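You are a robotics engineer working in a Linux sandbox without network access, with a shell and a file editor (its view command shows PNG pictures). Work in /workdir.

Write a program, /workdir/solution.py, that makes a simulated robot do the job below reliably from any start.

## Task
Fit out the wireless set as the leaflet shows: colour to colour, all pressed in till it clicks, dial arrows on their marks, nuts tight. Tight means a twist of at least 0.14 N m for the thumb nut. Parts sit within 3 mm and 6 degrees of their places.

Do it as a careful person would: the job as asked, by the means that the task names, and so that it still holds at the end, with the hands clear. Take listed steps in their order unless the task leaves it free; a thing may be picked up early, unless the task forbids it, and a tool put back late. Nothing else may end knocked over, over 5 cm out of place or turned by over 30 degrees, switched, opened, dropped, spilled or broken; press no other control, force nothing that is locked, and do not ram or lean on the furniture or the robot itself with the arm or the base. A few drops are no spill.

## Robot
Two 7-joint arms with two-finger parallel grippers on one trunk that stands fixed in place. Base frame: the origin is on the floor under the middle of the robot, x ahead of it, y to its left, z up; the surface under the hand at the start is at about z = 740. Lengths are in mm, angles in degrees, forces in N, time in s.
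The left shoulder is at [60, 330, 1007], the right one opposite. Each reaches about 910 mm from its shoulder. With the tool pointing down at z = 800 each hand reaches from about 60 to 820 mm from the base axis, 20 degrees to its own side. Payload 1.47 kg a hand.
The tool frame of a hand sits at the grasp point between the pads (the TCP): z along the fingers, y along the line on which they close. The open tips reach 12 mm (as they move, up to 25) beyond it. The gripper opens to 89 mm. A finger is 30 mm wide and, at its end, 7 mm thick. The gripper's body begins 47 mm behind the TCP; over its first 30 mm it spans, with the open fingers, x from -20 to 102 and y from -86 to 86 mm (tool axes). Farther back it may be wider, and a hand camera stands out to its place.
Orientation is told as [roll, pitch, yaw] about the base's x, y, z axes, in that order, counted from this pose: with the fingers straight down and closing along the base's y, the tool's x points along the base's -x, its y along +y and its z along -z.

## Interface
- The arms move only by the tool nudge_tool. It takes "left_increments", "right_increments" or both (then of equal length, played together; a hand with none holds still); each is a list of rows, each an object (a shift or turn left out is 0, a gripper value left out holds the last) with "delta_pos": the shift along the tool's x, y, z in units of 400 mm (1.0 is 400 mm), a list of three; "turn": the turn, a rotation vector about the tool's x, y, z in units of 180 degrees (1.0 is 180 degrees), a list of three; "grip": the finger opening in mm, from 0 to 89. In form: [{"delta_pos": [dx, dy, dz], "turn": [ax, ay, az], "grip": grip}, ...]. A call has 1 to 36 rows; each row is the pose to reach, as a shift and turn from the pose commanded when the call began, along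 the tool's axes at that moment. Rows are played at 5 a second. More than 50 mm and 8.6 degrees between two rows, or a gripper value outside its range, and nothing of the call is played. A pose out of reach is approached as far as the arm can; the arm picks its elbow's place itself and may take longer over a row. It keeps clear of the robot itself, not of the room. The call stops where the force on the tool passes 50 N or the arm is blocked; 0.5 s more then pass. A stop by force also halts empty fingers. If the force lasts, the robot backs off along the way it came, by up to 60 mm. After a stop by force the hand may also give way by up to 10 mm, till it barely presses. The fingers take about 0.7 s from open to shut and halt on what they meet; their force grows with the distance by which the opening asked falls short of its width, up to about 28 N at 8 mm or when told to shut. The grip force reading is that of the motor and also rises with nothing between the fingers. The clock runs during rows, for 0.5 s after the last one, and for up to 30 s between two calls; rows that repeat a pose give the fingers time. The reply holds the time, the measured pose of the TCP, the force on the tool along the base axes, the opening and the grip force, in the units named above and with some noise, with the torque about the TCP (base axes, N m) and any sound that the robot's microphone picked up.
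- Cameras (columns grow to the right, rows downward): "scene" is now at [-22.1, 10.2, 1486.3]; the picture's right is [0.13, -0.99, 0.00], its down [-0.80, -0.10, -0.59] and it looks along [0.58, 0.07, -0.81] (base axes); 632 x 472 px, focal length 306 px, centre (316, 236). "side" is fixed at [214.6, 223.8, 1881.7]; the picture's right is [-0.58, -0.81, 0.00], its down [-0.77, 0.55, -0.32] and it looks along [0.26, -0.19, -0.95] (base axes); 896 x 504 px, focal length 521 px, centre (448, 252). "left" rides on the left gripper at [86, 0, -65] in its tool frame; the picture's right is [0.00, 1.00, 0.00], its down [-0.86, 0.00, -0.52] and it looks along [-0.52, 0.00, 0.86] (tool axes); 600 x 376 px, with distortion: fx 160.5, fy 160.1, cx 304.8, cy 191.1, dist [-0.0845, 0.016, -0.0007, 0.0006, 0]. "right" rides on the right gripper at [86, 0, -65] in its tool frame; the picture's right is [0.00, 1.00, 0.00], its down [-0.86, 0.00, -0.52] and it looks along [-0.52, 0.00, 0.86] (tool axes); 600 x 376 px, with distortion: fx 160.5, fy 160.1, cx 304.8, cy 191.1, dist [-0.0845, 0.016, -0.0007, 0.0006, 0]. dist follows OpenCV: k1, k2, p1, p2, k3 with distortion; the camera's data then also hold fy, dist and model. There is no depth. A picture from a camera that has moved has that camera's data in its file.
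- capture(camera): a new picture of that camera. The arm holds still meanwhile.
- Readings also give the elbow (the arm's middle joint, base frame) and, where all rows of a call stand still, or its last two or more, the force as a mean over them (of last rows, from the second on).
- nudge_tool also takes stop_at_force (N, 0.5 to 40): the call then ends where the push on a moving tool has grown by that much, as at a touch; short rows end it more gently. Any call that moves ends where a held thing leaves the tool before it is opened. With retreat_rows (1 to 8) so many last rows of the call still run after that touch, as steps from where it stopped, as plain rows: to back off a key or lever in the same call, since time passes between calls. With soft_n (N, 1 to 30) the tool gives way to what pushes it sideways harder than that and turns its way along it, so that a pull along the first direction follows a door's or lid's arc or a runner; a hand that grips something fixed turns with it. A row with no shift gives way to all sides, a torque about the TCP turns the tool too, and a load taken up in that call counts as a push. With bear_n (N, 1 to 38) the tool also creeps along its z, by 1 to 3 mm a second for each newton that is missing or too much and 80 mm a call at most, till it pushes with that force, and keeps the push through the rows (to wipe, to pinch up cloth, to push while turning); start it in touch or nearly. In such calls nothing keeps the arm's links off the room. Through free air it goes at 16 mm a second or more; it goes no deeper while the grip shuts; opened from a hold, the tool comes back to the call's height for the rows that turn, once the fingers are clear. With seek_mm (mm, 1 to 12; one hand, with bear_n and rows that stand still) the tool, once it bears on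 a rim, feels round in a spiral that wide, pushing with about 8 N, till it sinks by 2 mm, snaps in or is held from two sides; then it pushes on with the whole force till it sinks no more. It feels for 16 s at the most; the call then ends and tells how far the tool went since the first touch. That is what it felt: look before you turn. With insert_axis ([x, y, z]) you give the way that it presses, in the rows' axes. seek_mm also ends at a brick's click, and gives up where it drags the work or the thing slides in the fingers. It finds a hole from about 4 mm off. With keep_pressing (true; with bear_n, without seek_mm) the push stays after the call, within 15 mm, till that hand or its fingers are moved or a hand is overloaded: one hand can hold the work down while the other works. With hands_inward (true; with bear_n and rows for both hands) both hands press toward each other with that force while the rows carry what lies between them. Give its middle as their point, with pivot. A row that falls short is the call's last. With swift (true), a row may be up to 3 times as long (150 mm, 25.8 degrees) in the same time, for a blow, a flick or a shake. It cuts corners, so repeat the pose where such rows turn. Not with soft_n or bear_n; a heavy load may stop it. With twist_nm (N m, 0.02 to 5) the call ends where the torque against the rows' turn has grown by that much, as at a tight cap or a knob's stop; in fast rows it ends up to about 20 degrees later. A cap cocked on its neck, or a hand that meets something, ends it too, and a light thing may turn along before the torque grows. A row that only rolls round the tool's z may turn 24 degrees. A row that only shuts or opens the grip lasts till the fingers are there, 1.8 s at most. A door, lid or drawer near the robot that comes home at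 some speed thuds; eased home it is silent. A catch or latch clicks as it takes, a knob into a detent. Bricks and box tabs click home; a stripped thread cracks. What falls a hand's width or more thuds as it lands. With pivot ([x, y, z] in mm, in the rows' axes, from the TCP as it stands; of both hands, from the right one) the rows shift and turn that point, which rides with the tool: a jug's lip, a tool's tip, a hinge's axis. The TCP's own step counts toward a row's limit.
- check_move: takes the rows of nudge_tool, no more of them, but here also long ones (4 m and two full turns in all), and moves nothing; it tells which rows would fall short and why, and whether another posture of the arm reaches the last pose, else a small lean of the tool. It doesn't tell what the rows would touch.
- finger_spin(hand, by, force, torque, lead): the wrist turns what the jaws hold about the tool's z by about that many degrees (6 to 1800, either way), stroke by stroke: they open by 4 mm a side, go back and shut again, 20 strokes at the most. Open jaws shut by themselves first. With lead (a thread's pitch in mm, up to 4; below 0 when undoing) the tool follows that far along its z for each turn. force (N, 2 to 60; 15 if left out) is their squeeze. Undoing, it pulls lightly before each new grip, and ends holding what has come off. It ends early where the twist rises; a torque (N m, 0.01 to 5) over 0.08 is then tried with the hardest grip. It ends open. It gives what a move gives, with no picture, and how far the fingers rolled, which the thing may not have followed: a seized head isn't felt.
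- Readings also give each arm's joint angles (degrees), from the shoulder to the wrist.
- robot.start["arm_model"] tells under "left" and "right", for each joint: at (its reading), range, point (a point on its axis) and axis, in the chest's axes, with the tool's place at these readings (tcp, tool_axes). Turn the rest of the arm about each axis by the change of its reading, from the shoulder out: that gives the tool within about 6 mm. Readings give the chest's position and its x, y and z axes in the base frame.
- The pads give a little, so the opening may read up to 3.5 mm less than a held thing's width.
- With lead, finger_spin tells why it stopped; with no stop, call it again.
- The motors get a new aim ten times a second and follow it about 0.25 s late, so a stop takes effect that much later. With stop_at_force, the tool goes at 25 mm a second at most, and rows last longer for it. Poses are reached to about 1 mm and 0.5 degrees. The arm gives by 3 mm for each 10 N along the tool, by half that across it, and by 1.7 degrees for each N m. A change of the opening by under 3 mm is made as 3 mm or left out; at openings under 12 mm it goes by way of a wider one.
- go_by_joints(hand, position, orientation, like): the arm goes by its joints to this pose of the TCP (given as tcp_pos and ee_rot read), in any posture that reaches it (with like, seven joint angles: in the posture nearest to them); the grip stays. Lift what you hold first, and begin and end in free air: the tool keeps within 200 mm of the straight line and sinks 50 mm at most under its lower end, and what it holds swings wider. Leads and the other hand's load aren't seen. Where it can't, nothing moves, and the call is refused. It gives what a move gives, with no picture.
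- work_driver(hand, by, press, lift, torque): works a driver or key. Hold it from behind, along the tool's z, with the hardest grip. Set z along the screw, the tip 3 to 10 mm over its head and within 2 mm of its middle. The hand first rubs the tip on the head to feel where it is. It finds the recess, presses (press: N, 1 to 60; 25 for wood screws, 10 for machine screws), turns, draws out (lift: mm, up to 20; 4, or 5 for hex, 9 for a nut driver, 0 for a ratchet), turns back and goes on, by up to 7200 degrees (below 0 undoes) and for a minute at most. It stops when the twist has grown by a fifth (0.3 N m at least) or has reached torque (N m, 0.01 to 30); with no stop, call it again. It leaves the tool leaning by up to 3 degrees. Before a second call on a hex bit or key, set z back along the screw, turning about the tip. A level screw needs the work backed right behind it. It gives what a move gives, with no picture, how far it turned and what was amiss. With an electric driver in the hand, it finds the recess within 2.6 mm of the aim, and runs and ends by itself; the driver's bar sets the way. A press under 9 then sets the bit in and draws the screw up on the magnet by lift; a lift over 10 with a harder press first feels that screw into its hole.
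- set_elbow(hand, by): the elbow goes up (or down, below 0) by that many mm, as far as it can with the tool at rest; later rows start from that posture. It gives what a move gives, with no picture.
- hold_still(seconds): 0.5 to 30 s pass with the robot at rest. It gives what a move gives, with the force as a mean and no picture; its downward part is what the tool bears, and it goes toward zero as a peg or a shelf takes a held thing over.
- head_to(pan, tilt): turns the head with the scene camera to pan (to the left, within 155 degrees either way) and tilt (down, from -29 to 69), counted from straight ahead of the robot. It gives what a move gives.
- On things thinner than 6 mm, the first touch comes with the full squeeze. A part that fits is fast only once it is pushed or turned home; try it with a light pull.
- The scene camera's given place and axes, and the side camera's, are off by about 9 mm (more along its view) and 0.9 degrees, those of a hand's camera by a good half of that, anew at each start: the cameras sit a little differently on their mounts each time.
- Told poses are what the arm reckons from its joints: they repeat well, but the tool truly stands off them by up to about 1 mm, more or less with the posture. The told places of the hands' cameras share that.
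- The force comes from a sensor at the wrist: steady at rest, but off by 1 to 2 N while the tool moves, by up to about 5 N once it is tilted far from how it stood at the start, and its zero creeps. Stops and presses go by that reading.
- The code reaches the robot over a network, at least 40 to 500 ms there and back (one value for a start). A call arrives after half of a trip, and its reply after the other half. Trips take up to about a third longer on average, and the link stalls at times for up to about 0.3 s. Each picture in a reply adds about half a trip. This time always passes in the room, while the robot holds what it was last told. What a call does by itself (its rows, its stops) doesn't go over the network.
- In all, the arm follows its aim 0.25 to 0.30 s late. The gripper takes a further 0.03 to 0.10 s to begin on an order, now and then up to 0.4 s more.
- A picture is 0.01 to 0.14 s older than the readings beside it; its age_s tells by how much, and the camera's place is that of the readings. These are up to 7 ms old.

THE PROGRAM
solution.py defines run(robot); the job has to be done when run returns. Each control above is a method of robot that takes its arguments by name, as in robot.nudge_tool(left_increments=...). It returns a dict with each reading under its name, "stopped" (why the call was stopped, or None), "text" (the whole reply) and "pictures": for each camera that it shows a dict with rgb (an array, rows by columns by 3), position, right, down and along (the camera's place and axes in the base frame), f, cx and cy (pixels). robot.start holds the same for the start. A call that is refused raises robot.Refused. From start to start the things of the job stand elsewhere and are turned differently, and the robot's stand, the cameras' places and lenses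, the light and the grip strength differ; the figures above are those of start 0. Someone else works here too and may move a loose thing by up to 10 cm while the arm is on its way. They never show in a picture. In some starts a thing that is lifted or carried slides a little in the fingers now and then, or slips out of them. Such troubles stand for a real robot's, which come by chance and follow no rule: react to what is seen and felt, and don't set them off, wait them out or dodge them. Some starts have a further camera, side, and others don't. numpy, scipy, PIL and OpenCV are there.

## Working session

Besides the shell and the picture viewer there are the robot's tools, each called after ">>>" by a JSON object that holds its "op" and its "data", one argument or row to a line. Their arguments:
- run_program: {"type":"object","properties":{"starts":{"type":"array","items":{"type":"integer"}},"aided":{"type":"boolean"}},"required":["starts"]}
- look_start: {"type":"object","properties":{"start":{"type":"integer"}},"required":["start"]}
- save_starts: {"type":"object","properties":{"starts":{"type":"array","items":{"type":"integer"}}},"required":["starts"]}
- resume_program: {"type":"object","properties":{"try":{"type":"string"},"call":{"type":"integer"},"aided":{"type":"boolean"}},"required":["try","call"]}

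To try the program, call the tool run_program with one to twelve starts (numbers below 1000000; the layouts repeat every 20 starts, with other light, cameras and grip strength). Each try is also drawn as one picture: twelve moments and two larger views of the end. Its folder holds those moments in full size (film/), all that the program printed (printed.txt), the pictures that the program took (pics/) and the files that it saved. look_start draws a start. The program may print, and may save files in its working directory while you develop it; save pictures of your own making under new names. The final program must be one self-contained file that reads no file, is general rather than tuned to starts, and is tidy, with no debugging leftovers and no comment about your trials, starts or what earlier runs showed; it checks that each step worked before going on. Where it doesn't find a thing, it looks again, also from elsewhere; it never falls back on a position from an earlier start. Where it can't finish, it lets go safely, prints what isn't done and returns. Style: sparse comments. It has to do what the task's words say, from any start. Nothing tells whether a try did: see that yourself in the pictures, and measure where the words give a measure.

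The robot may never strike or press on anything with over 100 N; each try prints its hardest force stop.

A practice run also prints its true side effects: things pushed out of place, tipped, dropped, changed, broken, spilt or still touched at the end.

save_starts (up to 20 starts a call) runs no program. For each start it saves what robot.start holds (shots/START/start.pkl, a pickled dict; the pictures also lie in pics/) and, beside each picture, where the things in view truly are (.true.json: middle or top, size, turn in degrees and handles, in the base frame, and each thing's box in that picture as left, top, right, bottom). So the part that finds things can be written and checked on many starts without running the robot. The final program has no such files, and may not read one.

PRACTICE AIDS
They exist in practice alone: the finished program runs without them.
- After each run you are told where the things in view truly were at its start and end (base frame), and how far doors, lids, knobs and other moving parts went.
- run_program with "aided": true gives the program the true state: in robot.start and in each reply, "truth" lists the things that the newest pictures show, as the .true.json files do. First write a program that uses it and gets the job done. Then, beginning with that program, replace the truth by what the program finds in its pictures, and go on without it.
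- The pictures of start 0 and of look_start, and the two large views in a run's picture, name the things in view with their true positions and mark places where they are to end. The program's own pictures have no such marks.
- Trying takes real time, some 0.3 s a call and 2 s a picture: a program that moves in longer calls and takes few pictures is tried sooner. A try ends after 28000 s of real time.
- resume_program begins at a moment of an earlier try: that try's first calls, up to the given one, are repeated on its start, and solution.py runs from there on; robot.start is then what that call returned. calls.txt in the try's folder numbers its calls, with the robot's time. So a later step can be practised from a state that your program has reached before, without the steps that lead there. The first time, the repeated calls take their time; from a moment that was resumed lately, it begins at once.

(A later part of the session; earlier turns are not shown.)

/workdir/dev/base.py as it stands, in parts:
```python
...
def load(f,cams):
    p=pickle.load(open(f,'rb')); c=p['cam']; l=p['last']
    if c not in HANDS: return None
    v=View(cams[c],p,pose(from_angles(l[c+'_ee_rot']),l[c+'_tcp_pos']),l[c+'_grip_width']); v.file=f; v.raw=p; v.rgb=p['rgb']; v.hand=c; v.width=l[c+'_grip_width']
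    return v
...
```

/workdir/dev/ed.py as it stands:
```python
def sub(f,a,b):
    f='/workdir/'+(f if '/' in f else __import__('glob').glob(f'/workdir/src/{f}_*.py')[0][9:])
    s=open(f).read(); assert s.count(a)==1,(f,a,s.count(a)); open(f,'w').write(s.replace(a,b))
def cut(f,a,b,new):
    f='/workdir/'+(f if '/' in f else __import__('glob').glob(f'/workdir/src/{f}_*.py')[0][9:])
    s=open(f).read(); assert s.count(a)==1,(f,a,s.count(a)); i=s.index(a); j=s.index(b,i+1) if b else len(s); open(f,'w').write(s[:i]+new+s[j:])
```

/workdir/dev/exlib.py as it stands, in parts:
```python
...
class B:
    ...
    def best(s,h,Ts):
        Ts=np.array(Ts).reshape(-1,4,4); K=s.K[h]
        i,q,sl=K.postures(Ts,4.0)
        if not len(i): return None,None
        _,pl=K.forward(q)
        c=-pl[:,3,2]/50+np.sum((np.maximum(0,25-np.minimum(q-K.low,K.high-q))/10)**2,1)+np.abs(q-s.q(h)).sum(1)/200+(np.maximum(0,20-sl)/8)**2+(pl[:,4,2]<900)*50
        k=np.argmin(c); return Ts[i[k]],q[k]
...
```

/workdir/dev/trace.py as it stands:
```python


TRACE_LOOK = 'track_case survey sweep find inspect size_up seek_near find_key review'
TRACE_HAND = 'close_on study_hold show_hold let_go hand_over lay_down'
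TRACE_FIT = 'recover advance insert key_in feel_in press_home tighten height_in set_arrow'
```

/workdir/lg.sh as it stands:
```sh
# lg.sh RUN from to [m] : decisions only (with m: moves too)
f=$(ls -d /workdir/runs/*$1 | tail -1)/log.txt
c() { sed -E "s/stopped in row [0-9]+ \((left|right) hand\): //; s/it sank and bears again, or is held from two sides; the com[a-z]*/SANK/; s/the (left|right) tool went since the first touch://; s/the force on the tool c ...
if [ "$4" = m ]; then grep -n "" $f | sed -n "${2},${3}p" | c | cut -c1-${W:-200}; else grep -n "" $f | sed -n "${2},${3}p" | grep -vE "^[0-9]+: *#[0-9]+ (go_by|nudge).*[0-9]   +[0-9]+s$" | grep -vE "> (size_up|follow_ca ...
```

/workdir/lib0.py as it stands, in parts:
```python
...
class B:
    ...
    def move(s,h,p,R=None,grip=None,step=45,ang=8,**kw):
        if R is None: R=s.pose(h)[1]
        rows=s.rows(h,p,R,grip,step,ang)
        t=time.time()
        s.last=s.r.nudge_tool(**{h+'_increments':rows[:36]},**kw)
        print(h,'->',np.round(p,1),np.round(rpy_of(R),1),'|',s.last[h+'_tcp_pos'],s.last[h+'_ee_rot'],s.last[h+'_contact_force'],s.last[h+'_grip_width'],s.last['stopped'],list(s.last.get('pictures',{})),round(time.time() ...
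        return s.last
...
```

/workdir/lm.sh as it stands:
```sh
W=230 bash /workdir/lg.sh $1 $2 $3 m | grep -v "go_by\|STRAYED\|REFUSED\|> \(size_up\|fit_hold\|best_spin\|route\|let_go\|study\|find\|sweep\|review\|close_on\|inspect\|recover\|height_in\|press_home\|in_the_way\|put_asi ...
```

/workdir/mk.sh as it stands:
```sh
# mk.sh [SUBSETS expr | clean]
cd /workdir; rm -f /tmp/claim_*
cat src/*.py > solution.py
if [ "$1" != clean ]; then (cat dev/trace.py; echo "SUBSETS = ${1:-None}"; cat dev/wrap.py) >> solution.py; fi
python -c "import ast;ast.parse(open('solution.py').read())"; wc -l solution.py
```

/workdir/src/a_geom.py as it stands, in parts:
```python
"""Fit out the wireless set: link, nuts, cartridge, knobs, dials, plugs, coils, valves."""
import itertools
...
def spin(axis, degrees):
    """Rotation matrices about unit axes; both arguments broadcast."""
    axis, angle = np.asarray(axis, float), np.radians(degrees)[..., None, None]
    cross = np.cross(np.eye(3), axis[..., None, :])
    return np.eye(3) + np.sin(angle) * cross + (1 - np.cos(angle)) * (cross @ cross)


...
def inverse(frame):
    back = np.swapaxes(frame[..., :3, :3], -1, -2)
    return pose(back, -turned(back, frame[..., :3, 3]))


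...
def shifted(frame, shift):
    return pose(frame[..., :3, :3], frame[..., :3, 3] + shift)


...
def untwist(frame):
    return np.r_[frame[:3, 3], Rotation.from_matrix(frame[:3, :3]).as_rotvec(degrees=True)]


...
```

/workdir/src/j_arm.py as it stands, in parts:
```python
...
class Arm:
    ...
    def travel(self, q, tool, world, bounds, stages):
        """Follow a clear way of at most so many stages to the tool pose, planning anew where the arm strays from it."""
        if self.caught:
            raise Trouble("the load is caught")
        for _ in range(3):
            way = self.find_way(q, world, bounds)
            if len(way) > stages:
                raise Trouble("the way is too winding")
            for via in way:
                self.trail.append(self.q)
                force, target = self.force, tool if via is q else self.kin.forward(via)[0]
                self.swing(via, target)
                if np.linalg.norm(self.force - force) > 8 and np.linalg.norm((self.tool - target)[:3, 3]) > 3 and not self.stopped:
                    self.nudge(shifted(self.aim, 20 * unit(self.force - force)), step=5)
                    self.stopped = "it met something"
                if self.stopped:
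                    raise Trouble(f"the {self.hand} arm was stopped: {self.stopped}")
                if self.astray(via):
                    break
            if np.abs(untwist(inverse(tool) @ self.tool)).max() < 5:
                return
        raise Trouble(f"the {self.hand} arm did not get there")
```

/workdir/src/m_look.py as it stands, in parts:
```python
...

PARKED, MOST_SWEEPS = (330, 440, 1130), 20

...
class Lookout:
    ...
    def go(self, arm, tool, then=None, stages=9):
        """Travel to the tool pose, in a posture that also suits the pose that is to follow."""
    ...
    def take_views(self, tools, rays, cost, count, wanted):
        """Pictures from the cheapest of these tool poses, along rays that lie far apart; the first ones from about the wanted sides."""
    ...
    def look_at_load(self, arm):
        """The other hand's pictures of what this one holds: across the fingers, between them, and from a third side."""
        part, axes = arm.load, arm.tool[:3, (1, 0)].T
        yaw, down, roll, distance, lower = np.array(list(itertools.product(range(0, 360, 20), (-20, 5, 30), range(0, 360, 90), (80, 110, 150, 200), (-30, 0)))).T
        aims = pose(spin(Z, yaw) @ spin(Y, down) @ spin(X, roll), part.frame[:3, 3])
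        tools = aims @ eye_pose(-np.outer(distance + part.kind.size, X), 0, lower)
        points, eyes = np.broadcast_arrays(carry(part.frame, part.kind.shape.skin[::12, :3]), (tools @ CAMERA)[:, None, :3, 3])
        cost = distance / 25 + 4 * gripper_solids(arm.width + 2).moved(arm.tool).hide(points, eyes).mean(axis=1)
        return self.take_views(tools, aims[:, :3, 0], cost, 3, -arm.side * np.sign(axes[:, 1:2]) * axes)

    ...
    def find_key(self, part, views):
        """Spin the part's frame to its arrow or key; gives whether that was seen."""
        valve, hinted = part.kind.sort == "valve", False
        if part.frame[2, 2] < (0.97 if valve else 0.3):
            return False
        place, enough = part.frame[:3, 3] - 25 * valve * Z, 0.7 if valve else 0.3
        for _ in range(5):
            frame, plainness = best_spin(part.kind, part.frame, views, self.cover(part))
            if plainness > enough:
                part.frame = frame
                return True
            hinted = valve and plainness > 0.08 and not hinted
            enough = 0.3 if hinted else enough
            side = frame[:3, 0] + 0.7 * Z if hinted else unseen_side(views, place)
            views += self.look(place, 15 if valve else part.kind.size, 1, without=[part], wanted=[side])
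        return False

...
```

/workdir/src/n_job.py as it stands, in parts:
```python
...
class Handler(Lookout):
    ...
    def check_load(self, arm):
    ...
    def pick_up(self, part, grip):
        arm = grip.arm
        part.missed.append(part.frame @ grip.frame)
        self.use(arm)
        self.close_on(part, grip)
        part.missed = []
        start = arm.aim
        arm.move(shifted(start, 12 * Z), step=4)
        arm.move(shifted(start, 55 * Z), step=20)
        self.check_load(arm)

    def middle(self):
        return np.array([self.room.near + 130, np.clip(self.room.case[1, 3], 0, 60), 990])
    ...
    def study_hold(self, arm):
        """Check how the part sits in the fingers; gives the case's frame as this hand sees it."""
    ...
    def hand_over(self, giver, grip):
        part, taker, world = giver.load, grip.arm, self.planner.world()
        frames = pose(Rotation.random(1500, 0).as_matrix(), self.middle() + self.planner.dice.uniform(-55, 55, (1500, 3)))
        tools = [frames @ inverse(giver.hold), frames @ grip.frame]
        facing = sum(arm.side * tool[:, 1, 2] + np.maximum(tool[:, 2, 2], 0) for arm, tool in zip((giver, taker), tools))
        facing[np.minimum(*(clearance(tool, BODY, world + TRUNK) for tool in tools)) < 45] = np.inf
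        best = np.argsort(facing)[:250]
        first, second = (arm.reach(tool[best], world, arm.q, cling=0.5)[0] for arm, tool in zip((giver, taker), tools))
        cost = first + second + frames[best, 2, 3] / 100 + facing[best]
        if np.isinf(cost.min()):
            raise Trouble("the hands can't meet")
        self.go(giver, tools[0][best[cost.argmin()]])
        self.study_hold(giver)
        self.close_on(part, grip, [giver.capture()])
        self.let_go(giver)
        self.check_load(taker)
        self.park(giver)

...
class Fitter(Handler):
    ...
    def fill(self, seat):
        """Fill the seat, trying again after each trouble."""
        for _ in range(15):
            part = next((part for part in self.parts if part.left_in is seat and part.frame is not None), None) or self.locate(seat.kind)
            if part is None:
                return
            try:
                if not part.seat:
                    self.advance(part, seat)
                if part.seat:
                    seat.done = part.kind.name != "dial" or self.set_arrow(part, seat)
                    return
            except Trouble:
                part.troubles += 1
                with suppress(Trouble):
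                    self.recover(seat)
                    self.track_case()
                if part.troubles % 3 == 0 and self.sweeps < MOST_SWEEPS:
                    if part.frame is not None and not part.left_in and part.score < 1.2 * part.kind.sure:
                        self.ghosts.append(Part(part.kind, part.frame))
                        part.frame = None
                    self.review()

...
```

```bash
cd /workdir && f(){ sed -n $2,$3p runs/021_start$1/log.txt | grep -v "go_by\|STRAYED\|> size_up\|> route\|> inspect\|> fit_hold\|study_hold\|track_case\|recover\|sweep\|review\|> find\|seek_near\|> best_spin" | sed 's/row [0-9]* ([a-z]*): the force on the tool changed by as much as was asked;/TOUCH/; s/ valve/V/g' | cut -c1-${4:-170}; }; f 1018 1762 2010 | grep -v "nudge.*g 8[89]" | head -40; echo; f 1004 420 600 | grep -v nudge | head -30
```

```text
< advance  <orangeV [ 556.  -214.3  804. ] z[  0   0 100] x-31 s=0.46 > cpu 3.9
> advance <orangeV [ 556.  -214.3  804. ] z[  0   0 100] x-31 s=0.46 > seat orangeV
  < size_up True <orangeV [ 555.2 -213.4  804. ] z[  0   0 100] x-31 s=0.49 > cpu 0.1
 < inspect [v1251 v1254 v1257] <orangeV [ 555.2 -213.4  804. ] z[  0   0 100] x-31 s=0.49 > cpu 0.8
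  < best_spin [[ 555.2 -213.4  804. ] z[  0   0 100] x41 0.97] cpu 0.1
 < find_key True <orangeV [ 555.2 -213.4  804. ] z[  0   0 100] x41 s=0.49 > cpu 0.1
 < route move 1.6 ['grip right w44 [ 0.  -0.  42.5] z[   0    0 -100] x-27'] -> [623.7  -3.9 867. ] z[  0   0 100] x-180 SEAT cpu 0.6
 > close_on <orangeV [ 555.2 -213.4  804. ] z[  0   0 100] x41 s=0.49 > grip right w44 [ 0.  -0.  42.5] z[   0    0 -100] x-27
  ~ the orangeV has moved
 ! close_on TROUBLE the orangeV has moved
! advance TROUBLE the orangeV has moved
> advance <orangeV [ 555.2 -213.4  804. ] z[  0   0 100] x41 s=0.49 > seat orangeV
  < size_up True <orangeV [ 554.4 -213.6  804. ] z[  0   0 100] x60 s=0.45 > cpu 0.5
 < inspect [v1271 v1274 v1277] <orangeV [ 554.4 -213.6  804. ] z[  0   0 100] x60 s=0.45 > cpu 1.0
  < best_spin [[ 554.4 -213.6  804. ] z[  0   0 100] x-39 0.03] cpu 0.1
  < best_spin [[ 554.4 -213.6  804. ] z[  0   0 100] x41 0.65] cpu 0.1
  < best_spin [[ 554.4 -213.6  804. ] z[  0   0 100] x40 0.93] cpu 0.1
 < find_key True <orangeV [ 554.4 -213.6  804. ] z[  0   0 100] x40 s=0.45 > [v1271 v1274 v1277 v1280 v1282] cpu 0.7
 < route move 1.7 ['grip right w44 [ 0.   0.  42.5] z[   0    0 -100] x-120'] -> [623.9  -3.7 867. ] z[  0   0 100] x-180 SEAT cpu 0.5
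 > close_on <orangeV [ 554.4 -213.6  804. ] z[  0   0 100] x40 s=0.45 > grip right w44 [ 0.   0.  42.5] z[   0    0 -100] x-120
  ~ the orangeV has moved
 ! close_on TROUBLE the orangeV has moved
! advance TROUBLE the orangeV has moved
> advance <orangeV [ 554.4 -213.6  804. ] z[  0   0 100] x40 s=0.45 > seat orangeV
  < size_up True <orangeV [ 554.4 -214.   804. ] z[  0   0 100] x0 s=0.42 > cpu 0.5
 < inspect [v1296 v1299 v1302] <orangeV [ 554.4 -214.   804. ] z[  0   0 100] x0 s=0.42 > cpu 1.2
  < best_spin [[ 554.4 -214.   804. ] z[  0   0 100] x43 0.64] cpu 0.1
  < best_spin [[ 554.4 -214.   804. ] z[  0   0 100] x42 0.93] cpu 0.1
 < find_key True <orangeV [ 554.4 -214.   804. ] z[  0   0 100] x42 s=0.42 > [v1296 v1299 v1302 v1305] cpu 0.6
 < route move 2.2 ['grip right w44 [ 0.  -0.  42.5] z[   0    0 -100] x-76'] -> [624.   -3.7 867. ] z[  0   0 100] x-180 SEAT cpu 0.6
 > close_on <orangeV [ 554.4 -214.   804. ] z[  0   0 100] x42 s=0.42 > grip right w44 [ 0.  -0.  42.5] z[   0    0 -100] x-76
  ~ the orangeV has moved
 ! close_on TROUBLE the orangeV has moved
! advance TROUBLE the orangeV has moved
  ~ the arms would come too close
  ~ the arms would come too close
 < find  cpu 1.0
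 < find  [<orangeV [ 555.  -214.1  804. ] z[  0   0 100] x-60 s=0.38 >] cpu 2.3
> advance <orangeV [ 555.  -214.1  804. ] z[  0   0 100] x-60 s=0.38 > seat orangeV
  < size_up True <orangeV [ 555.5 -213.4  804. ] z[  0   0 100] x-0 s=0.45 > cpu 0.5

  < size_up True <knob [771.5  72.7 751.9] z[-43 -90   0] x-26 s=0.47 | T-off [ -96.5 -192.7   15.1] yaw=149.0 tilt=0> cpu 0.1
  < size_up False <knob [771.5  72.7 751.9] z[-43 -90   0] x-26 s=0.44 | T-off [ -96.5 -192.7   15.1] yaw=149.0 tilt=0> cpu 0.3
   < find  [<knob [679.2 230.3 838.2] z[-36  41  84] x-44 s=0.51 | T-off [-159.2  -55.3   -6.2] yaw=162.0 tilt=0>] cpu 1.2
  ~ the knob was not where it had been seen
 ! inspect TROUBLE the knob was not where it had been seen
! advance TROUBLE the knob was not where it had been seen
> advance <knob [679.2 230.3 838.2] z[-36  41  84] x-44 s=0.51 | T-off [-159.2  -55.3   -6.2] yaw=162.0 tilt=0> seat knob
  < size_up False <knob [679.2 230.3 838.2] z[-36  41  84] x-44 s=0.33 | T-off [-159.2  -55.3   -6.2] yaw=162.0 tilt=0> cpu 0.2
  < size_up False <knob [679.2 230.3 838.2] z[-36  41  84] x-44 s=0.36 | T-off [-159.2  -55.3   -6.2] yaw=162.0 tilt=0> cpu 0.3
   < find  [<knob [780.7 104.8 751.3] z[  0   0 100] x-40 s=0.44 | T-off [-105.7 -224.8   15.7] yaw=149.0 tilt=0>] cpu 1.5
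  ~ the knob was not where it had been seen
 ! inspect TROUBLE the knob was not where it had been seen
! advance TROUBLE the knob was not where it had been seen
> advance <knob [780.7 104.8 751.3] z[  0   0 100] x-40 s=0.44 | T-off [-105.7 -224.8   15.7] yaw=149.0 tilt=0> seat knob
  < size_up False cpu 0.0
  < size_up False cpu 0.0
   < find  [<knob [684.7 246.2 830. ] z[-19 -98   0] x169 s=0.51 | T-off [-164.7  -71.2    2. ] yaw=162.0 tilt=0>] cpu 1.4
  ~ the knob was not where it had been seen
 ! inspect TROUBLE the knob was not where it had been seen
! advance TROUBLE the knob was not where it had been seen
 < size_up True <dial [ 567.6 -123.6  767.3] z[  0   0 100] x-160 s=0.64 | T-off [ 0.4  0.6 -0.3] yaw=-160.0 tilt=0> cpu 0.5
 < size_up True <dial [ 589.2 -243.8  767.3] z[  0   0 100] x-38 s=0.56 | T-off [-0.2  1.8 -0.3] yaw=-38.0 tilt=0> cpu 0.5
 < size_up True <red plug [434.7 306.1 746.8] z[   1 -100    2] x-11 s=0.66 | T-off [-0.7  1.9  0.2] yaw=173.0 tilt=89> cpu 0.5
 < size_up True <yellow plug [395.8 338.3 746.9] z[-85  53   2] x164 s=0.71 | T-off [0.2 0.7 0.1] yaw=-118.0 tilt=89> cpu 0.5
 < size_up True <blue plug [392.3 296.5 746.8] z[-16 -99   2] x-178 s=0.67 | T-off [-0.3  1.5  0.2] yaw=80.0 tilt=89> cpu 0.5
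 < size_up True <green coil [ 682.5 -192.9  805.5] z[  0   0 100] x-88 s=0.59 | T-off [  0.5   1.9 -13.5] yaw=-88.0 tilt=0> cpu 1.1
 < size_up True <red coil [ 684.  -255.   801.5] z[  0   0 100] x-89 s=0.59 | T-off [  1.    2.  -13.5] yaw=-88.0 tilt=0> cpu 0.6
 < size_up True <cream coil [ 682.3 -363.6  749.5] z[-100   -5    0] x79 s=0.46 | T-off [14.7  2.6 -0.5] yaw=-9.0 tilt=90> cpu 1.0
 < size_up True <silverV [594.3 469.6 775. ] z[ 78 -61  13] x4 s=0.63 | T-off [ 61.7 136.4 -16. ] yaw=-95.0 tilt=83> cpu 0.1
 < size_up True <blueV [376.7 147.  759.1] z[16 98 13] x83 s=0.57 > cpu 0.1
```

```bash
cd /workdir && C=190 bash lm.sh 021_start1011 290 420 "s/xx//" | sed 's/cartridge/K/g' | head -90
```

```text
290:   < fit_hold [[650 156.5 846.7] z[0 71 -71] x-111 0.56 0.35]
291:   > show_hold left <K [649.9 156.9 855.1] z[0 100 0] x-180 s=0.71 | T-off [1.1 0.1 -0.1] yaw=-90.0 tilt=20>
296:    ~ the way is too winding
304:    < fit_hold [[530.4 59.2 968.8] z[71 71 0] x136 0.52 0.52]
305:   < show_hold  left <K [530.4 59.4 968.8] z[71 71 0] x136 s=0.71 | T-off [0.6 0.6 0.2] yaw=-134.0 tilt=20>
308:  #265 l t=721 [650.1 157.4 876.5] [0 0 -90] g 12.0
309:  #266 l t=722 [649.2 155.6 876.2] [0 0 -90] g 12.0
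310:  > feel_in left <K [649.2 155.7 854.8] z[0 100 0] x179 s=0.71 | T-off [0.8 0.3 0.2] yaw=-89.0 tilt=20> seat K [649.3 156.5 828 ] z[0 100 0] x180 0 False
311:   #267 l t=723 [649.1 156.3 867.6] [0 0 -90] F [-0.8 0 0 ] g 12.0
312:   #268 l t=729 [648.4 156.5 854.2] [1 -1 -90] g 12.0 {bear_n: 12, seek_mm: 3}  SANK [ [-0.6, 0.5, -0.6]]
313:   > push 42 9
314:    #269 l t=730 [648.4 156.4 854.3] [1 -1 -90] F [-5.1 1.4 7.9] g 12.0
315:    #270 l t=732 [648.1 156.5 854.1] [2 -1 -91] F [-3.6 0.2 12.8] g 12.0
316:    #271 l t=733 [648.2 156.8 853.8] [2 -2 -90] F [-3.4 0.8 19.5] g 12.0
317:    #272 l t=735 [648.1 156.4 853.2] [2 -1 -90] F [-0.3 -0.3 25.1] g 12.0
318:    #273 l t=736 [648.2 156.5 850.3] [1 -1 -90] F [2.6 -1.9 28.5] g 12.0
319:    #274 l t=738 [648.2 156.6 849.2] [1 -0 -90] F [0.2 -1.5 36.6] g 12.0
320:    #275 l t=739 [648.5 157.1 843.7] [1 -1 -90] F [2.5 -1.8 35.2] g 11.7
321:    #276 l t=741 [648.4 157 843.6] [1 -1 -90] g 11.7
322:   < push 10.50
323:  < feel_in True left <K [648.9 156.7 822.2] z[1 100 -2] x-177 s=0.71 | T-off [1.1 0.3 7.8] yaw=-90.0 tilt=19>
324: < insert False left <K [648.9 156.7 822.2] z[1 100 -2] x-177 s=0.71 | T-off [1.1 0.3 7.8] yaw=-90.0 tilt=19>
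326:  #277 l t=742 [648.5 156.6 843.3] [1 -0 -90] g 26.4
327:  #278 l t=743 [648.4 156.5 853.4] [1 -0 -90] F [-1.1 0.2 -0.4] g 26.4
328:  #279 l t=745 [647.4 156.5 892.4] [1 0 -90] g 26.4
331:  #280 l t=746 [647.6 156.4 892.7] [1 0 -90] g 88.8
335: < height_in 3.67 <K [650.4 156.8 831.7] z[0 -100 1] x-90 s=0.66 | T-off [-0.4 0.2 -1.7] yaw=-90.0 tilt=19>
338:  #287 l t=756 [650.7 156.4 891.4] [-0 -0 -75] g 0.0
339:  #288 l t=758 [650.7 156.5 869.7] [-0 -0 -75] F [-0.6 0 0 ] g 0.0
340:  #289 l t=760 [650.7 156.8 861.1] [-0 -0 -75] F [-0.9 0.2 0 ] g 0.0 {saf: 4}  FORCE asked; t 
341:  > push 44
342:   #290 l t=761 [651.7 156.9 860.7] [0 -0 -75] F [-1.6 1.2 6.5] g 0.0
343:   #291 l t=763 [651.8 156.7 860.7] [0 0 -75] F [2.2 -0.1 10.4] g 0.0
344:   #292 l t=764 [652.1 156.9 860.4] [-1 -0 -75] F [0.5 1.1 20.1] g 0.0
345:   #293 l t=766 [651.8 156.9 860.3] [-0 -0 -75] F [2.3 0.4 27.8] g 0.0
346:   #294 l t=768 [651.7 156.8 860.3] [0 -0 -75] F [3.5 1.1 36 ] g 0.0
347:   #295 l t=770 [653.3 157 860.6] [-0 -0 -75] F [-0.5 0.3 1.3] g 0.0  the arm was blocked (hand on something outside) 
348:   #296 l t=771 [651.4 157.1 861 ] [0 -0 -75] F [3.2 -0.1 1.7] g 0.0 
349:  < push 0.50
350:  #297 l t=772 [649.6 157.1 901 ] [-0 0 -75] g 0.0 
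351: < press_home False <K [650.4 156.8 831.7] z[0 -100 1] x-90 s=0.66 | T-off [-0.4 0.2 -0.7] yaw=-90.0 tilt=19>
353:  #298 l t=774 [649.7 157.1 901.1] [-0 0 -75] g 88.8 
357: < height_in 3.65 <K [650.5 156.8 831.7] z[-1 -100 0] x-90 s=0.66 | T-off [-0.5 0.2 -0.7] yaw=-90.0 tilt=19>
360:  #305 l t=784 [650.6 156.5 891.5] [0 0 -75] g 0.0 
361:  #306 l t=786 [650.3 156.5 869.5] [0 0 -75] g 0.0 
362:  #307 l t=788 [650.5 156.5 861.3] [0 0 -75] F [-1.1 -0.2 0.3] g 0.0 {saf: 4}  FORCE asked;  
363:  > push 44
364:   #308 l t=790 [651.9 156.6 861 ] [0 -0 -75] F [-1.3 0.7 6.1] g 0.0 
365:   #309 l t=791 [651.8 156.6 860.9] [0 0 -75] F [2.9 0.3 12.2] g 0.0 
366:   #310 l t=793 [651.9 156.6 860.8] [-0 0 -75] F [2.1 0.8 20.2] g 0.0 
367:   #311 l t=794 [651.9 156.4 860.8] [0 0 -75] F [3.2 0.8 29 ] g 0.0 
368:   #312 l t=796 [652.1 156.5 860.7] [-0 0 -76] F [3.9 0.1 37.1] g 0.0 
369:   #313 l t=798 [652.9 157.1 860.5] [-0 -0 -75] F [-1.3 1.5 3.9] g 0.0  the arm was blocked (hand on something outside) 
370:   #314 l t=799 [651.7 156.7 860.9] [0 0 -75] F [2.9 0.1 1.5] g 0.0 
371:  < push 0.80
372:  #315 l t=800 [649.9 156.2 901.2] [0 0 -75] g 0.0 
373: < press_home False <K [650.5 156.8 831.7] z[-1 -100 0] x-90 s=0.66 | T-off [-0.5 0.2 -1.7] yaw=-90.0 tilt=20>
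375:  #316 l t=802 [650 156.1 901.1] [0 0 -75] g 88.8 
379: < height_in 3.97 <K [650.5 156.8 832 ] z[-1 -100 1] x-90 s=0.66 | T-off [-0.5 0.2 -2 ] yaw=-90.0 tilt=20>
380: ~ the K is not fast
381:! advance TROUBLE the K is not fast
384:> track_case
388:< track_case 
389:> advance <K [650.5 156.8 832 ] z[-1 -100 1] x-90 s=0.66 | T-off [-0.5 0.2 -2 ] yaw=-90.0 tilt=20> seat K
396:  < size_up True <K [649.1 155.6 828.1] z[0 -100 0] x180 s=0.67 | T-off [0.9 1.4 1.9] yaw=-90.0 tilt=20>
397: < inspect [v329 v332 v334] <K [649.1 155.6 828.1] z[0 -100 0] x180 s=0.67 | T-off [0.9 1.4 1.9] yaw=-90.0 tilt=20>
399: < route move 1.6 [grip left w12 [-20.7 -5.6 -0 ] z[97 26 0] x12] -> [649.5 156.5 828 ] z[0 -100 0] x-180 SEAT
402:  #337 l t=832 [638.4 155.1 870.8] [15 0 -90] g 32.7 
403:  #338 l t=834 [643.9 155.5 848.9] [15 0 -90] F [-1.1 0.1 -0.7] g 32.7 {saf: 7}  
404:  #339 l t=835 [643.7 155.4 848.9] [15 0 -90] F [-1.9 -0.2 -0.4] g 12.0 
406: #340 l t=836 [643.5 155.5 860.7] [15 0 -90] F [-0.3 0.1 -1.4] g 12.0 
407: #341 l t=838 [643.8 155.6 904.2] [15 0 -90] F [-1 -0.4 -0.5] g 12.0 
408: > insert left <K [649.3 155.6 883.5] z[0 -100 0] x147 s=0.67 | T-off [0.7 1.4 2.5] yaw=-91.0 tilt=20> seat K arr(24, 4, 4)
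410:  #343 l t=840 [649.4 156.4 876.7] [-0 0 -90] F [-1 -0.4 -0.5] g 12.0 
413:   < fit_hold [[649.5 157.2 863.8] z[0 -99 -15] x151 0.50 0.37]
414:   > show_hold left <K [649.4 156.4 855.3] z[0 -100 0] x180 s=0.67 | T-off [0.6 1.6 2.7] yaw=-89.0 tilt=35>
```

```bash
cd /workdir && C=190 bash lm.sh 021_start1011 420 470 "s/xx//" | sed 's/cartridge/K/g' | head -30; grep -n "CLIPS" src/*.py | cut -c1-220; python - <<'EOF'
exec(open('/workdir/dev/base.py').read())
# cartridge: true axial place in the case frame when pushes began / clicked
for d in sorted(glob.glob('/workdir/runs/0[12][168]_*')):
    try: E=pickle.load(open(d+'/events.pkl','rb'))['events']
    except Exception as e: continue
    out=[]
    for e in E:
        if e['name'] in('feel_in','press_home','insert') and 'cartridge' in str(e['args'][0]) and e.get('truth'):
            T={t['name']:t for t in e['truth'] if 'centre' in t}
            if 'resistor cartridge' in T and 'wireless case' in T:
                c=T['wireless case']; k=T['resistor cartridge']; p=spin(Z,-c['yaw'])@(np.array(k['centre'])-c['centre'])
                out.append('%s:%s(%.1f,%.1f,%d)'%(e['name'][:2],'T' if e['result'] else 'F',p[0],p[1],k['centre'][2]))
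    print(d[-4:],*out)
EOF
```

```text
425:    < fit_hold [[530.9 59.6 971 ] z[-70 -71 8] x153 0.54 0.44]
426:   < show_hold  left <K [530.2 59.2 969.2] z[-70 -71 -1] x134 s=0.67 | T-off [0.8 1.8 1.8] yaw=-134.0 tilt=34>
429:  #359 l t=864 [649.6 156.2 876.9] [-0 0 -90] g 12.0 
430:  #360 l t=865 [649.5 156.5 876.6] [-0 0 -90] F [-1.1 -0.2 -0.2] g 12.0 
431:  > feel_in left <K [649.4 156.5 855.2] z[0 -100 0] x-180 s=0.67 | T-off [0.6 1.5 1.8] yaw=-89.0 tilt=35> seat K [649.3 156.7 828 ] z[0 -100 0] x180 0 False
432:   #361 l t=866 [649.6 156.2 868.1] [-0 0 -90] F [-0.9 -0.2 0 ] g 12.0 
433:   #362 l t=877 [648.5 157.7 849.3] [-0 -0 -91] F [-1.3 -0.3 0.1] g 12.0 {bear_n: 12, seek_mm: 3}  SANK [ [-0.4, 1.7, -4.5], stops so far: 2]
434:   > push 42 9
435:    #363 l t=878 [648.6 157.7 849.3] [-0 -0 -91] F [-5.6 0.9 7.7] g 12.0 
436:    #364 l t=880 [648.4 157.7 849.2] [0 -0 -91] F [-4.4 0.9 13.2] g 12.0 
437:    #365 l t=881 [648.2 157.8 849.2] [1 -0 -91] F [-2.2 -0.1 20.4] g 12.0 
438:    #366 l t=883 [648.6 157.8 849.1] [-0 -0 -91] F [0.8 -1.3 26.4] g 12.0 
439:    #367 l t=884 [648.7 157.3 845.1] [-0 -1 -91] F [1 -1.1 29.5] g 12.0 [heard: snap, stops so far: 2]
440:    #368 l t=886 [648.7 157.3 845 ] [-0 -1 -91] g 11.7 
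441:   < push 4.20
442:  < feel_in False left <K [648.6 157 823.6] z[-1 -100 1] x-178 s=0.67 | T-off [1.4 2 4.4] yaw=-90.0 tilt=33>
443: < insert True left <K [648.6 157 823.6] z[-1 -100 1] x-178 s=0.67 | T-off [1.4 2 4.4] yaw=-90.0 tilt=33>
445:  #369 l t=887 [648.7 157.3 844.9] [0 0 -91] F [-1 -0.2 -0.4] g 26.4 
446:  #370 l t=888 [649.7 157.9 854.7] [0 0 -90] g 26.4 
447:  #371 l t=890 [649.1 157.7 894.3] [0 0 -90] g 26.4 
451:< advance  <K [649.5 156.5 828 ] z[0 -100 0] x-90 s=0.67 | T-off [0.5 2.5 0 ] yaw=-90.0 tilt=33>
452:> advance <knob [464.3 18.5 751.3] z[0 0 100] x91 s=0.86 | T-off [-0.3 1.5 -0.3] yaw=81.0 tilt=0> seat knob
454:  #372 l t=891 [649.1 157.5 894.4] [0 0 -91] g 88.8 
462:  < size_up True <knob [463.9 19.3 751.3] z[0 0 100] x91 s=0.78 | T-off [0.1 0.7 -0.3] yaw=81.0 tilt=0>
464:  < size_up True <cream coil [466.5 87 749.5] z[-29 -96 0] x-90 s=0.67 | T-off [4.5 14 -0.5] yaw=62.0 tilt=90>
465: < inspect [v375 v378 v381] <knob [463.9 19.3 751.3] z[0 0 100] x91 s=0.78 | T-off [0.1 0.7 -0.3] yaw=81.0 tilt=0>
467: < route move 0.2 [grip left w24 [-0 0 18.5] z[0 0 -100] x89] -> [569.5 223.5 832 ] z[0 0 100] x-119 SEAT
src/e_case.py:10:STUDS, CLIPS = [(90, 5), (160, 5)], (22, 5)
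src/e_case.py:20:CLIP_SOLIDS = union(box((CLIPS[0] + 18.5 * side, CLIPS[0] + 31 * side), (CLIPS[1] - 9, CLIPS[1] + 9), (PANEL, 834)) for side in (-1, 1))
src/l_plan.py:21:    steps += [("cartridge", CLIPS, 828, 15, 6, spin(Y, 90))]
t700 in:T(23.0,5.0,828) fe:T(23.0,5.0,831)
t702 in:T(22.6,5.4,828) fe:T(22.6,5.4,828)
t703 in:T(22.3,4.8,828) fe:T(22.3,4.8,828)
t706 in:T(21.8,4.8,828) fe:T(21.8,4.8,828)
t707 in:T(21.0,5.0,828) fe:T(21.0,5.0,828)
t709 in:T(21.8,4.8,828) fe:T(20.8,4.7,832)
t710 in:T(22.0,5.0,828) fe:T(22.0,5.0,828)
t711 in:T(22.0,5.0,828) fe:T(22.0,5.0,828)
t712 in:T(21.0,5.0,828) fe:T(21.0,5.0,832)
t714 in:T(21.0,6.0,828) fe:T(21.0,6.0,828)
t717 in:T(21.0,5.0,828) fe:T(21.0,5.0,831)
t719 in:T(23.1,4.6,829) fe:T(23.1,4.6,830)
t801 in:T(21.0,5.0,828) fe:T(21.0,5.0,832)
t803 in:F(18.3,5.0,831) fe:T(18.3,5.0,831) pr:F(17.3,5.1,831) pr:F(18.3,5.0,831) in:T(22.3,4.8,828) fe:T(22.3,4.8,830)
t804 in:T(23.0,5.0,828) fe:T(23.0,5.0,828)
t805 in:T(23.0,5.0,828) fe:T(23.0,5.0,828)
t807 in:T(22.0,5.0,828) fe:T(22.0,5.0,831)
t808 in:T(21.1,4.6,828) fe:T(21.1,4.6,828)
t812 in:T(21.0,5.0,828) fe:T(21.0,5.0,830)
t813 in:T(22.5,5.1,828) fe:T(22.5,5.1,832)
t814 in:T(23.0,5.0,828) fe:T(23.0,5.0,832)
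t815 in:T(23.0,5.0,828) fe:T(23.0,5.0,828)
t817 in:T(22.0,5.0,828) fe:T(21.0,5.0,832)
t819 in:T(22.1,4.6,829) fe:T(22.1,4.6,829)
1000 in:T(21.0,5.0,828) fe:T(21.0,5.0,828)
1002 in:T(21.6,5.3,828) fe:F(21.6,5.3,828)
1004 in:T(22.0,5.0,828) fe:F(22.0,5.0,828)
1005 in:T(21.0,5.0,829) fe:F(21.0,5.0,829)
1006 in:T(20.8,4.7,829) fe:T(20.8,4.7,829)
1009 in:T(20.8,4.7,828) fe:T(20.8,4.7,828)
1010 in:T(22.0,5.0,828) fe:F(22.0,5.0,828)
1011 in:F(23.0,5.0,830) fe:T(23.0,5.0,830) pr:F(23.0,5.0,831) pr:F(23.0,5.0,830) in:T(21.0,5.0,828) fe:F(21.0,5.0,828)
1014 in:T(23.0,5.0,828) fe:T(23.0,5.0,828)
1016 in:T(23.0,5.0,828) fe:T(23.0,5.0,828)
1017 in:T(23.0,5.0,828) fe:T(23.0,5.0,828)
1018 in:T(22.0,5.0,828) fe:F(22.0,5.0,828)
```

```bash
cd /workdir && cat > /tmp/e4.py <<'EOF'
exec(open('/workdir/dev/ed.py').read())
sub('n', '''        self.go(giver, tools[0][best[cost.argmin()]])
        self.study_hold(giver)
''', '''        meeting = frames[best[cost.argmin()]]
        self.go(giver, meeting @ inverse(giver.hold))
        self.study_hold(giver)
        if np.abs(untwist(inverse(meeting) @ part.frame)).max() > 5:
            self.go(giver, meeting @ inverse(giver.hold))
''')
sub('n', '''        part.missed = []
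        start = arm.aim
''', '''        start = arm.aim
''')
sub('n', '''        arm.move(shifted(start, 55 * Z), step=20)
        self.check_load(arm)
''', '''        arm.move(shifted(start, 55 * Z), step=20)
        self.check_load(arm)
        part.missed = []
''')
sub('n', '''        for _ in range(15):
''', '''        for _ in range(24):
''')
sub('m', '''PARKED, MOST_SWEEPS = (330, 440, 1130), 20''', '''PARKED, MOST_SWEEPS = (330, 440, 1130), 30''')
sub('m', '''        for _ in range(3):
            with suppress(Trouble):
                if np.linalg.norm((arm.tool - tools[0])[:3, 3]) > 20:''', '''        for _ in range(5):
            with suppress(Trouble):
                if np.linalg.norm((arm.tool - tools[0])[:3, 3]) > 20:''')
sub('m', '''        return self.take_views(tools, aims[:, :3, 0], cost, 3,''', '''        cost[tools[:, 2, 2] > 0.36] = np.inf
        return self.take_views(tools, aims[:, :3, 0], cost, 3,''')
EOF
python /tmp/e4.py; bash mk.sh "[[13]]"
```

```text
2749 solution.py
```

>>> {"op": "run_program", "data": {
  "starts": [1006,1010],
  "aided": true
}}

```text
start 1006: the program ran to its end; ended at 515 s after 281 calls; force stops 0; side effects: none; picture: runs/022_start1006/film.png
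truly, at the start (base frame, mm): wireless case middle [487.0, 92.0, 792.0], turned 88.0 degrees; copper link middle [388.0, -271.0, 766.0], turned -91.0 degrees; thumb nut middle [365.0, 458.0, 763.0], turned -121.0 degrees; thumb nut middle [313.0, 162.0, 747.0], turned 85.0 degrees; resistor cartridge middle [451.0, -327.0, 766.0], turned -91.0 degrees; small knob middle [622.0, -384.0, 751.0], turned -94.0 degrees; small knob middle [452.0, -397.0, 752.0], turned -11.0 degrees; tuning dial middle [534.0, -225.0, 767.0], turned -126.0 degrees; tuning dial middle [540.0, -409.0, 751.0], turned -114.0 degrees; red plug middle [487.0, 554.0, 747.0], turned 61.0 degrees; yellow plug middle [668.0, 76.0, 747.0], turned -77.0 degrees; blue plug middle [312.0, 374.0, 747.0], turned -168.0 degrees; green coil middle [628.0, -274.0, 792.0], turned -91.0 degrees; red coil middle [627.0, -336.0, 788.0], turned -91.0 degrees; cream coil middle [668.0, -121.0, 749.0], turned -59.0 degrees; silver valve middle [404.0, 545.0, 759.0], turned -73.0 degrees
truly, at the end (base frame, mm): wireless case middle [487.0, 92.0, 792.0], turned 88.0 degrees; copper link middle [388.0, -271.0, 766.0], turned -91.0 degrees; thumb nut middle [365.0, 458.0, 763.0], turned -121.0 degrees; thumb nut middle [313.0, 162.0, 747.0], turned 85.0 degrees; resistor cartridge middle [451.0, -327.0, 766.0], turned -91.0 degrees; small knob middle [622.0, -384.0, 751.0], turned -94.0 degrees; small knob middle [452.0, -397.0, 752.0], turned -11.0 degrees; tuning dial middle [534.0, -225.0, 767.0], turned -126.0 degrees; tuning dial middle [540.0, -409.0, 751.0], turned -114.0 degrees; red plug middle [487.0, 554.0, 747.0], turned 61.0 degrees; yellow plug middle [668.0, 76.0, 747.0], turned -77.0 degrees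; blue plug middle [312.0, 374.0, 747.0], turned -168.0 degrees; green coil middle [628.0, -274.0, 792.0], turned -91.0 degrees; red coil middle [627.0, -336.0, 788.0], turned -91.0 degrees; cream coil middle [481.0, 57.0, 860.0], turned 89.0 degrees; silver valve middle [404.0, 545.0, 759.0], turned -73.0 degrees
[('cream coil', True)]

start 1010: the program ran to its end; ended at 295 s after 176 calls; force stops 0; side effects: none; picture: runs/022_start1010/film.png
truly, at the start (base frame, mm): wireless case middle [595.0, 30.0, 792.0], turned -90.0 degrees; copper link middle [439.0, -283.0, 766.0], turned -99.0 degrees; thumb nut middle [412.0, 449.0, 763.0], turned -143.0 degrees; thumb nut middle [567.0, 446.0, 763.0], turned -56.0 degrees; resistor cartridge middle [492.0, -348.0, 766.0], turned -99.0 degrees; small knob middle [430.0, -110.0, 751.0], turned 47.0 degrees; small knob middle [429.0, -12.0, 751.0], turned -106.0 degrees; tuning dial middle [415.0, -389.0, 763.0], turned -116.0 degrees; tuning dial middle [599.0, -291.0, 767.0], turned 171.0 degrees; red plug middle [592.0, 243.0, 747.0], turned -24.0 degrees; yellow plug middle [407.0, 141.0, 747.0], turned -160.0 degrees; blue plug middle [379.0, 443.0, 747.0], turned 163.0 degrees; green coil middle [676.0, -323.0, 792.0], turned -99.0 degrees; red coil middle [666.0, -384.0, 788.0], turned -99.0 degrees; cream coil middle [647.0, -194.0, 772.0], turned -107.0 degrees; silver valve middle [628.0, 475.0, 766.0], turned 123.0 degrees
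truly, at the end (base frame, mm): wireless case middle [595.0, 30.0, 792.0], turned -90.0 degrees; copper link middle [439.0, -283.0, 766.0], turned -99.0 degrees; thumb nut middle [412.0, 449.0, 763.0], turned -143.0 degrees; thumb nut middle [567.0, 446.0, 763.0], turned -56.0 degrees; resistor cartridge middle [492.0, -348.0, 766.0], turned -99.0 degrees; small knob middle [430.0, -110.0, 751.0], turned 47.0 degrees; small knob middle [429.0, -12.0, 751.0], turned -106.0 degrees; tuning dial middle [415.0, -389.0, 763.0], turned -116.0 degrees; tuning dial middle [599.0, -291.0, 767.0], turned 171.0 degrees; red plug middle [592.0, 243.0, 747.0], turned -24.0 degrees; yellow plug middle [407.0, 141.0, 747.0], turned -160.0 degrees; blue plug middle [379.0, 443.0, 747.0], turned 163.0 degrees; green coil middle [676.0, -323.0, 792.0], turned -99.0 degrees; red coil middle [666.0, -384.0, 788.0], turned -99.0 degrees; cream coil middle [600.0, 65.0, 860.0], turned -90.0 degrees; silver valve middle [628.0, 475.0, 766.0], turned 123.0 degrees
[('cream coil', True)]
```

```bash
cd /workdir; python dev/sm.py 022 | cut -c1-200; grep "cream" runs/022_start1006/log.txt | grep "< size_up\|< inspect\|< find" | cut -c1-190; cat dev/t111.py; sed -n '/^class Run/,/^def [a-z]/p' dev/base.py | head -50; sed -n 1,30p dev/t93.py
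```

```text
006  {'STRAYED': 2, 'REFUSED': 2} END 07:17:03 cpu 82 rss 601 t 515.1
010 creamC:again@156 {'STRAYED': 3} END 07:13:58 cpu 45 rss 601 t 294.6
  < size_up True <cream coil [ 659.8 -112.2  749.5] z[-66  75   0] x-39 s=0.70 | T-off [ 8.2 -8.8 -0.5] yaw=-59.0 tilt=90> cpu 0.4
 < inspect [v120 v122 v125] <cream coil [ 659.8 -112.2  749.5] z[-66  75   0] x-39 s=0.70 | T-off [ 8.2 -8.8 -0.5] yaw=-59.0 tilt=90> cpu 0.9
  < size_up True <cream coil [ 660.  -112.5  749.5] z[-65  76   0] x64 s=0.60 | T-off [ 8.  -8.5 -0.5] yaw=-59.0 tilt=90> cpu 0.7
  < size_up True <cream coil [ 659.9 -112.3  749.5] z[-66  75   0] x-175 s=0.71 | T-off [ 8.1 -8.7 -0.5] yaw=-59.0 tilt=90> cpu 0.4
 < inspect [v226 v229 v231] <cream coil [ 659.9 -112.3  749.5] z[-66  75   0] x-175 s=0.71 | T-off [ 8.1 -8.7 -0.5] yaw=-59.0 tilt=90> cpu 0.8
# held part: believed (green) and fitted (magenta) in the views of the given fit_hold events
exec(open('/workdir/dev/t110.py').read().split("if __name__")[0])
want=[tuple(s.split(':')) for s in sys.argv[1:]]; ims=[]
for name,e,arm,views,t in cases():
    if (name,str(e['n0'])) not in want: continue
    k=arm.load.kind; f=arm.load.frame; g=fit_hold(arm,views)[0]; row=[]
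    for v in views:
        c=f[:3,3]; R=k.size*1.8; size=250; im=zoom(v,c,R,size,label=f'{name} v{v.n} d{np.linalg.norm(v.eye-c):.0f}')
        d=unit(c-v.eye); rr=unit(np.cross(d,Z)); u=np.cross(rr,d)
        cover=gripper_solids(arm.width).grown(.5).moved(arm.tool)
        for F,col in ((f,(0,255,0)),(g,(255,0,255))):
            P=sightlines(k.shape,F[None],v,cover)[1]-v.eye; P=P/(P@d)[:,None]*np.linalg.norm(c-v.eye)
            for x,y in zip(P@rr,P@u): cv2.circle(im,(int(16*(size/2+x*size/2/R)),int(16*(size/2-y*size/2/R))),14,col,-1,cv2.LINE_AA,4)
        row.append(im)
    ims+=row+[row[0]*0]*(4-len(row))
save('/tmp/a.png',tile(ims,4))
class Run:
    def __init__(s,name):
        s.dir=sorted(glob.glob(f'/workdir/runs/*{name}'))[-1]; d=s.d=pickle.load(open(s.dir+'/events.pkl','rb')); s.events=d['events']
        s.cams={h:Camera(*d['cams'][h]) for h in HANDS}; r=d['room']; s.room=Room(r['case'],r['trays']); s.start=d['start']
        s.room.__dict__.update({k:(Solids(*v) if k in('extras','back','holders','stands') else v) for k,v in r.items()}); s.room.stands=s.room.stands if 'stands' in r else s.room.back
        s.ids=sorted(d['views']); s.files=sorted((f[:-4] for f in glob.glob(s.dir+'/pics/*.png') if '/000_' not in f),key=lambda f:int(f.split('/')[-1].split('_')[0]))
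    def view(s,n):
        h,tool,w=s.d['views'][n]; f=s.files[s.ids.index(n)]; assert f.endswith(h); p=json.load(open(f+'.json')); p['rgb']=cv2.imread(f+'.png')[...,::-1].copy()
        v=View(s.cams[h],p,tool,w); v.n=n; v.rgb=v.image; v.hand=h; v.width=w; return v
    def views(s,a,b): return [s.view(n) for n in s.ids if a<n<=b]
    def named(s,name): return [e for e in s.events if e['name']==name]
    def parts(s,e): return [Part(KINDS[k],f,sc,True if st else None) for _,k,f,sc,st in e['parts']]
def zoom(v,c,R,size=330,g=.7,label=''):
# offline: which look poses are feasible in show_hold situations
exec(open('/workdir/dev/base.py').read())
def job_at(r,e):
    class R: start=r.start
    j=Fitter(R); j.room=r.room; j.parts=r.parts(e); j.planner=Planner(j.room,j.arms,j.parts)
    for a in j.arms: a.camera=r.cams[a.hand]
    return j
def hold_in(j,a):
    arm=j.arms[HANDS.index(a[1])]; put(arm,a[6],a[3]); arm.hold=a[4]
    arm.load=min([p for p in j.parts if p.kind.name==a[5][1] and p.frame is not None],key=lambda p:np.linalg.norm(p.frame-a[5][2])); arm.load.frame=arm.tool@arm.hold
    o=arm.other; tools=pose(spin(Z,np.arange(0,360,30))@TOOL_DOWN,np.multiply(PARKED,(1,o.side,1))); c,q=o.reach(tools,Solids()); put(o,q[c.argmin()],89)
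    return arm
if __name__=='__main__' and len(sys.argv)>1:
  for spec in sys.argv[1:]:
    run,n=spec.split(':'); r=Run(run); e=[e for e in r.named('fit_hold') if e['n0']>int(n)+1][0]; j=job_at(r,e); arm=hold_in(j,e['args'][0]); place=arm.load.frame[:3,3]; size=arm.load.kind.size
    yaw, down, distance, aside, lower = np.array(list(itertools.product(range(0, 360, 30), (5,25,45), (110,145,190), (-35, 0, 35), (0, 15,30)))).T
    rays=spin(Z, yaw) @ spin(Y, down) @ X; eyes=place-rays*(distance+size)[:,None]; tools=eye_pose(eyes,yaw+aside,down+lower); holder=arm.solids(); w=j.planner.world()+holder.grown(25)+TRUNK
    S=np.r_[finger_spheres(89)[np.r_[0:8, 34:46]], BODY]; a=clearance(tools,S,w)>=15; b=clearance(tools,np.r_[S,BETWEEN_FINGERS],w)>=15
    c=np.isfinite(arm.other.reach(tools,j.room.walls()+holder.grown(30),arm.other.q)[0])
    print(spec,'clear',a.sum(),'filled',b.sum(),'reach',(a&c).sum(),(b&c).sum(),'lower30',(b&c&(lower==30)).sum(),'angle',np.sort(angle_between(-rays,0.3*Z-arm.side*Y)[b&c])[:3], 'rank', np.sort(np.argsort(np.argsort(np.where(b,distance/40+np.abs(aside)/50+angle_between(-rays,0.3*Z-arm.side*Y)/12,1e9)))[b&c])[:5])
```

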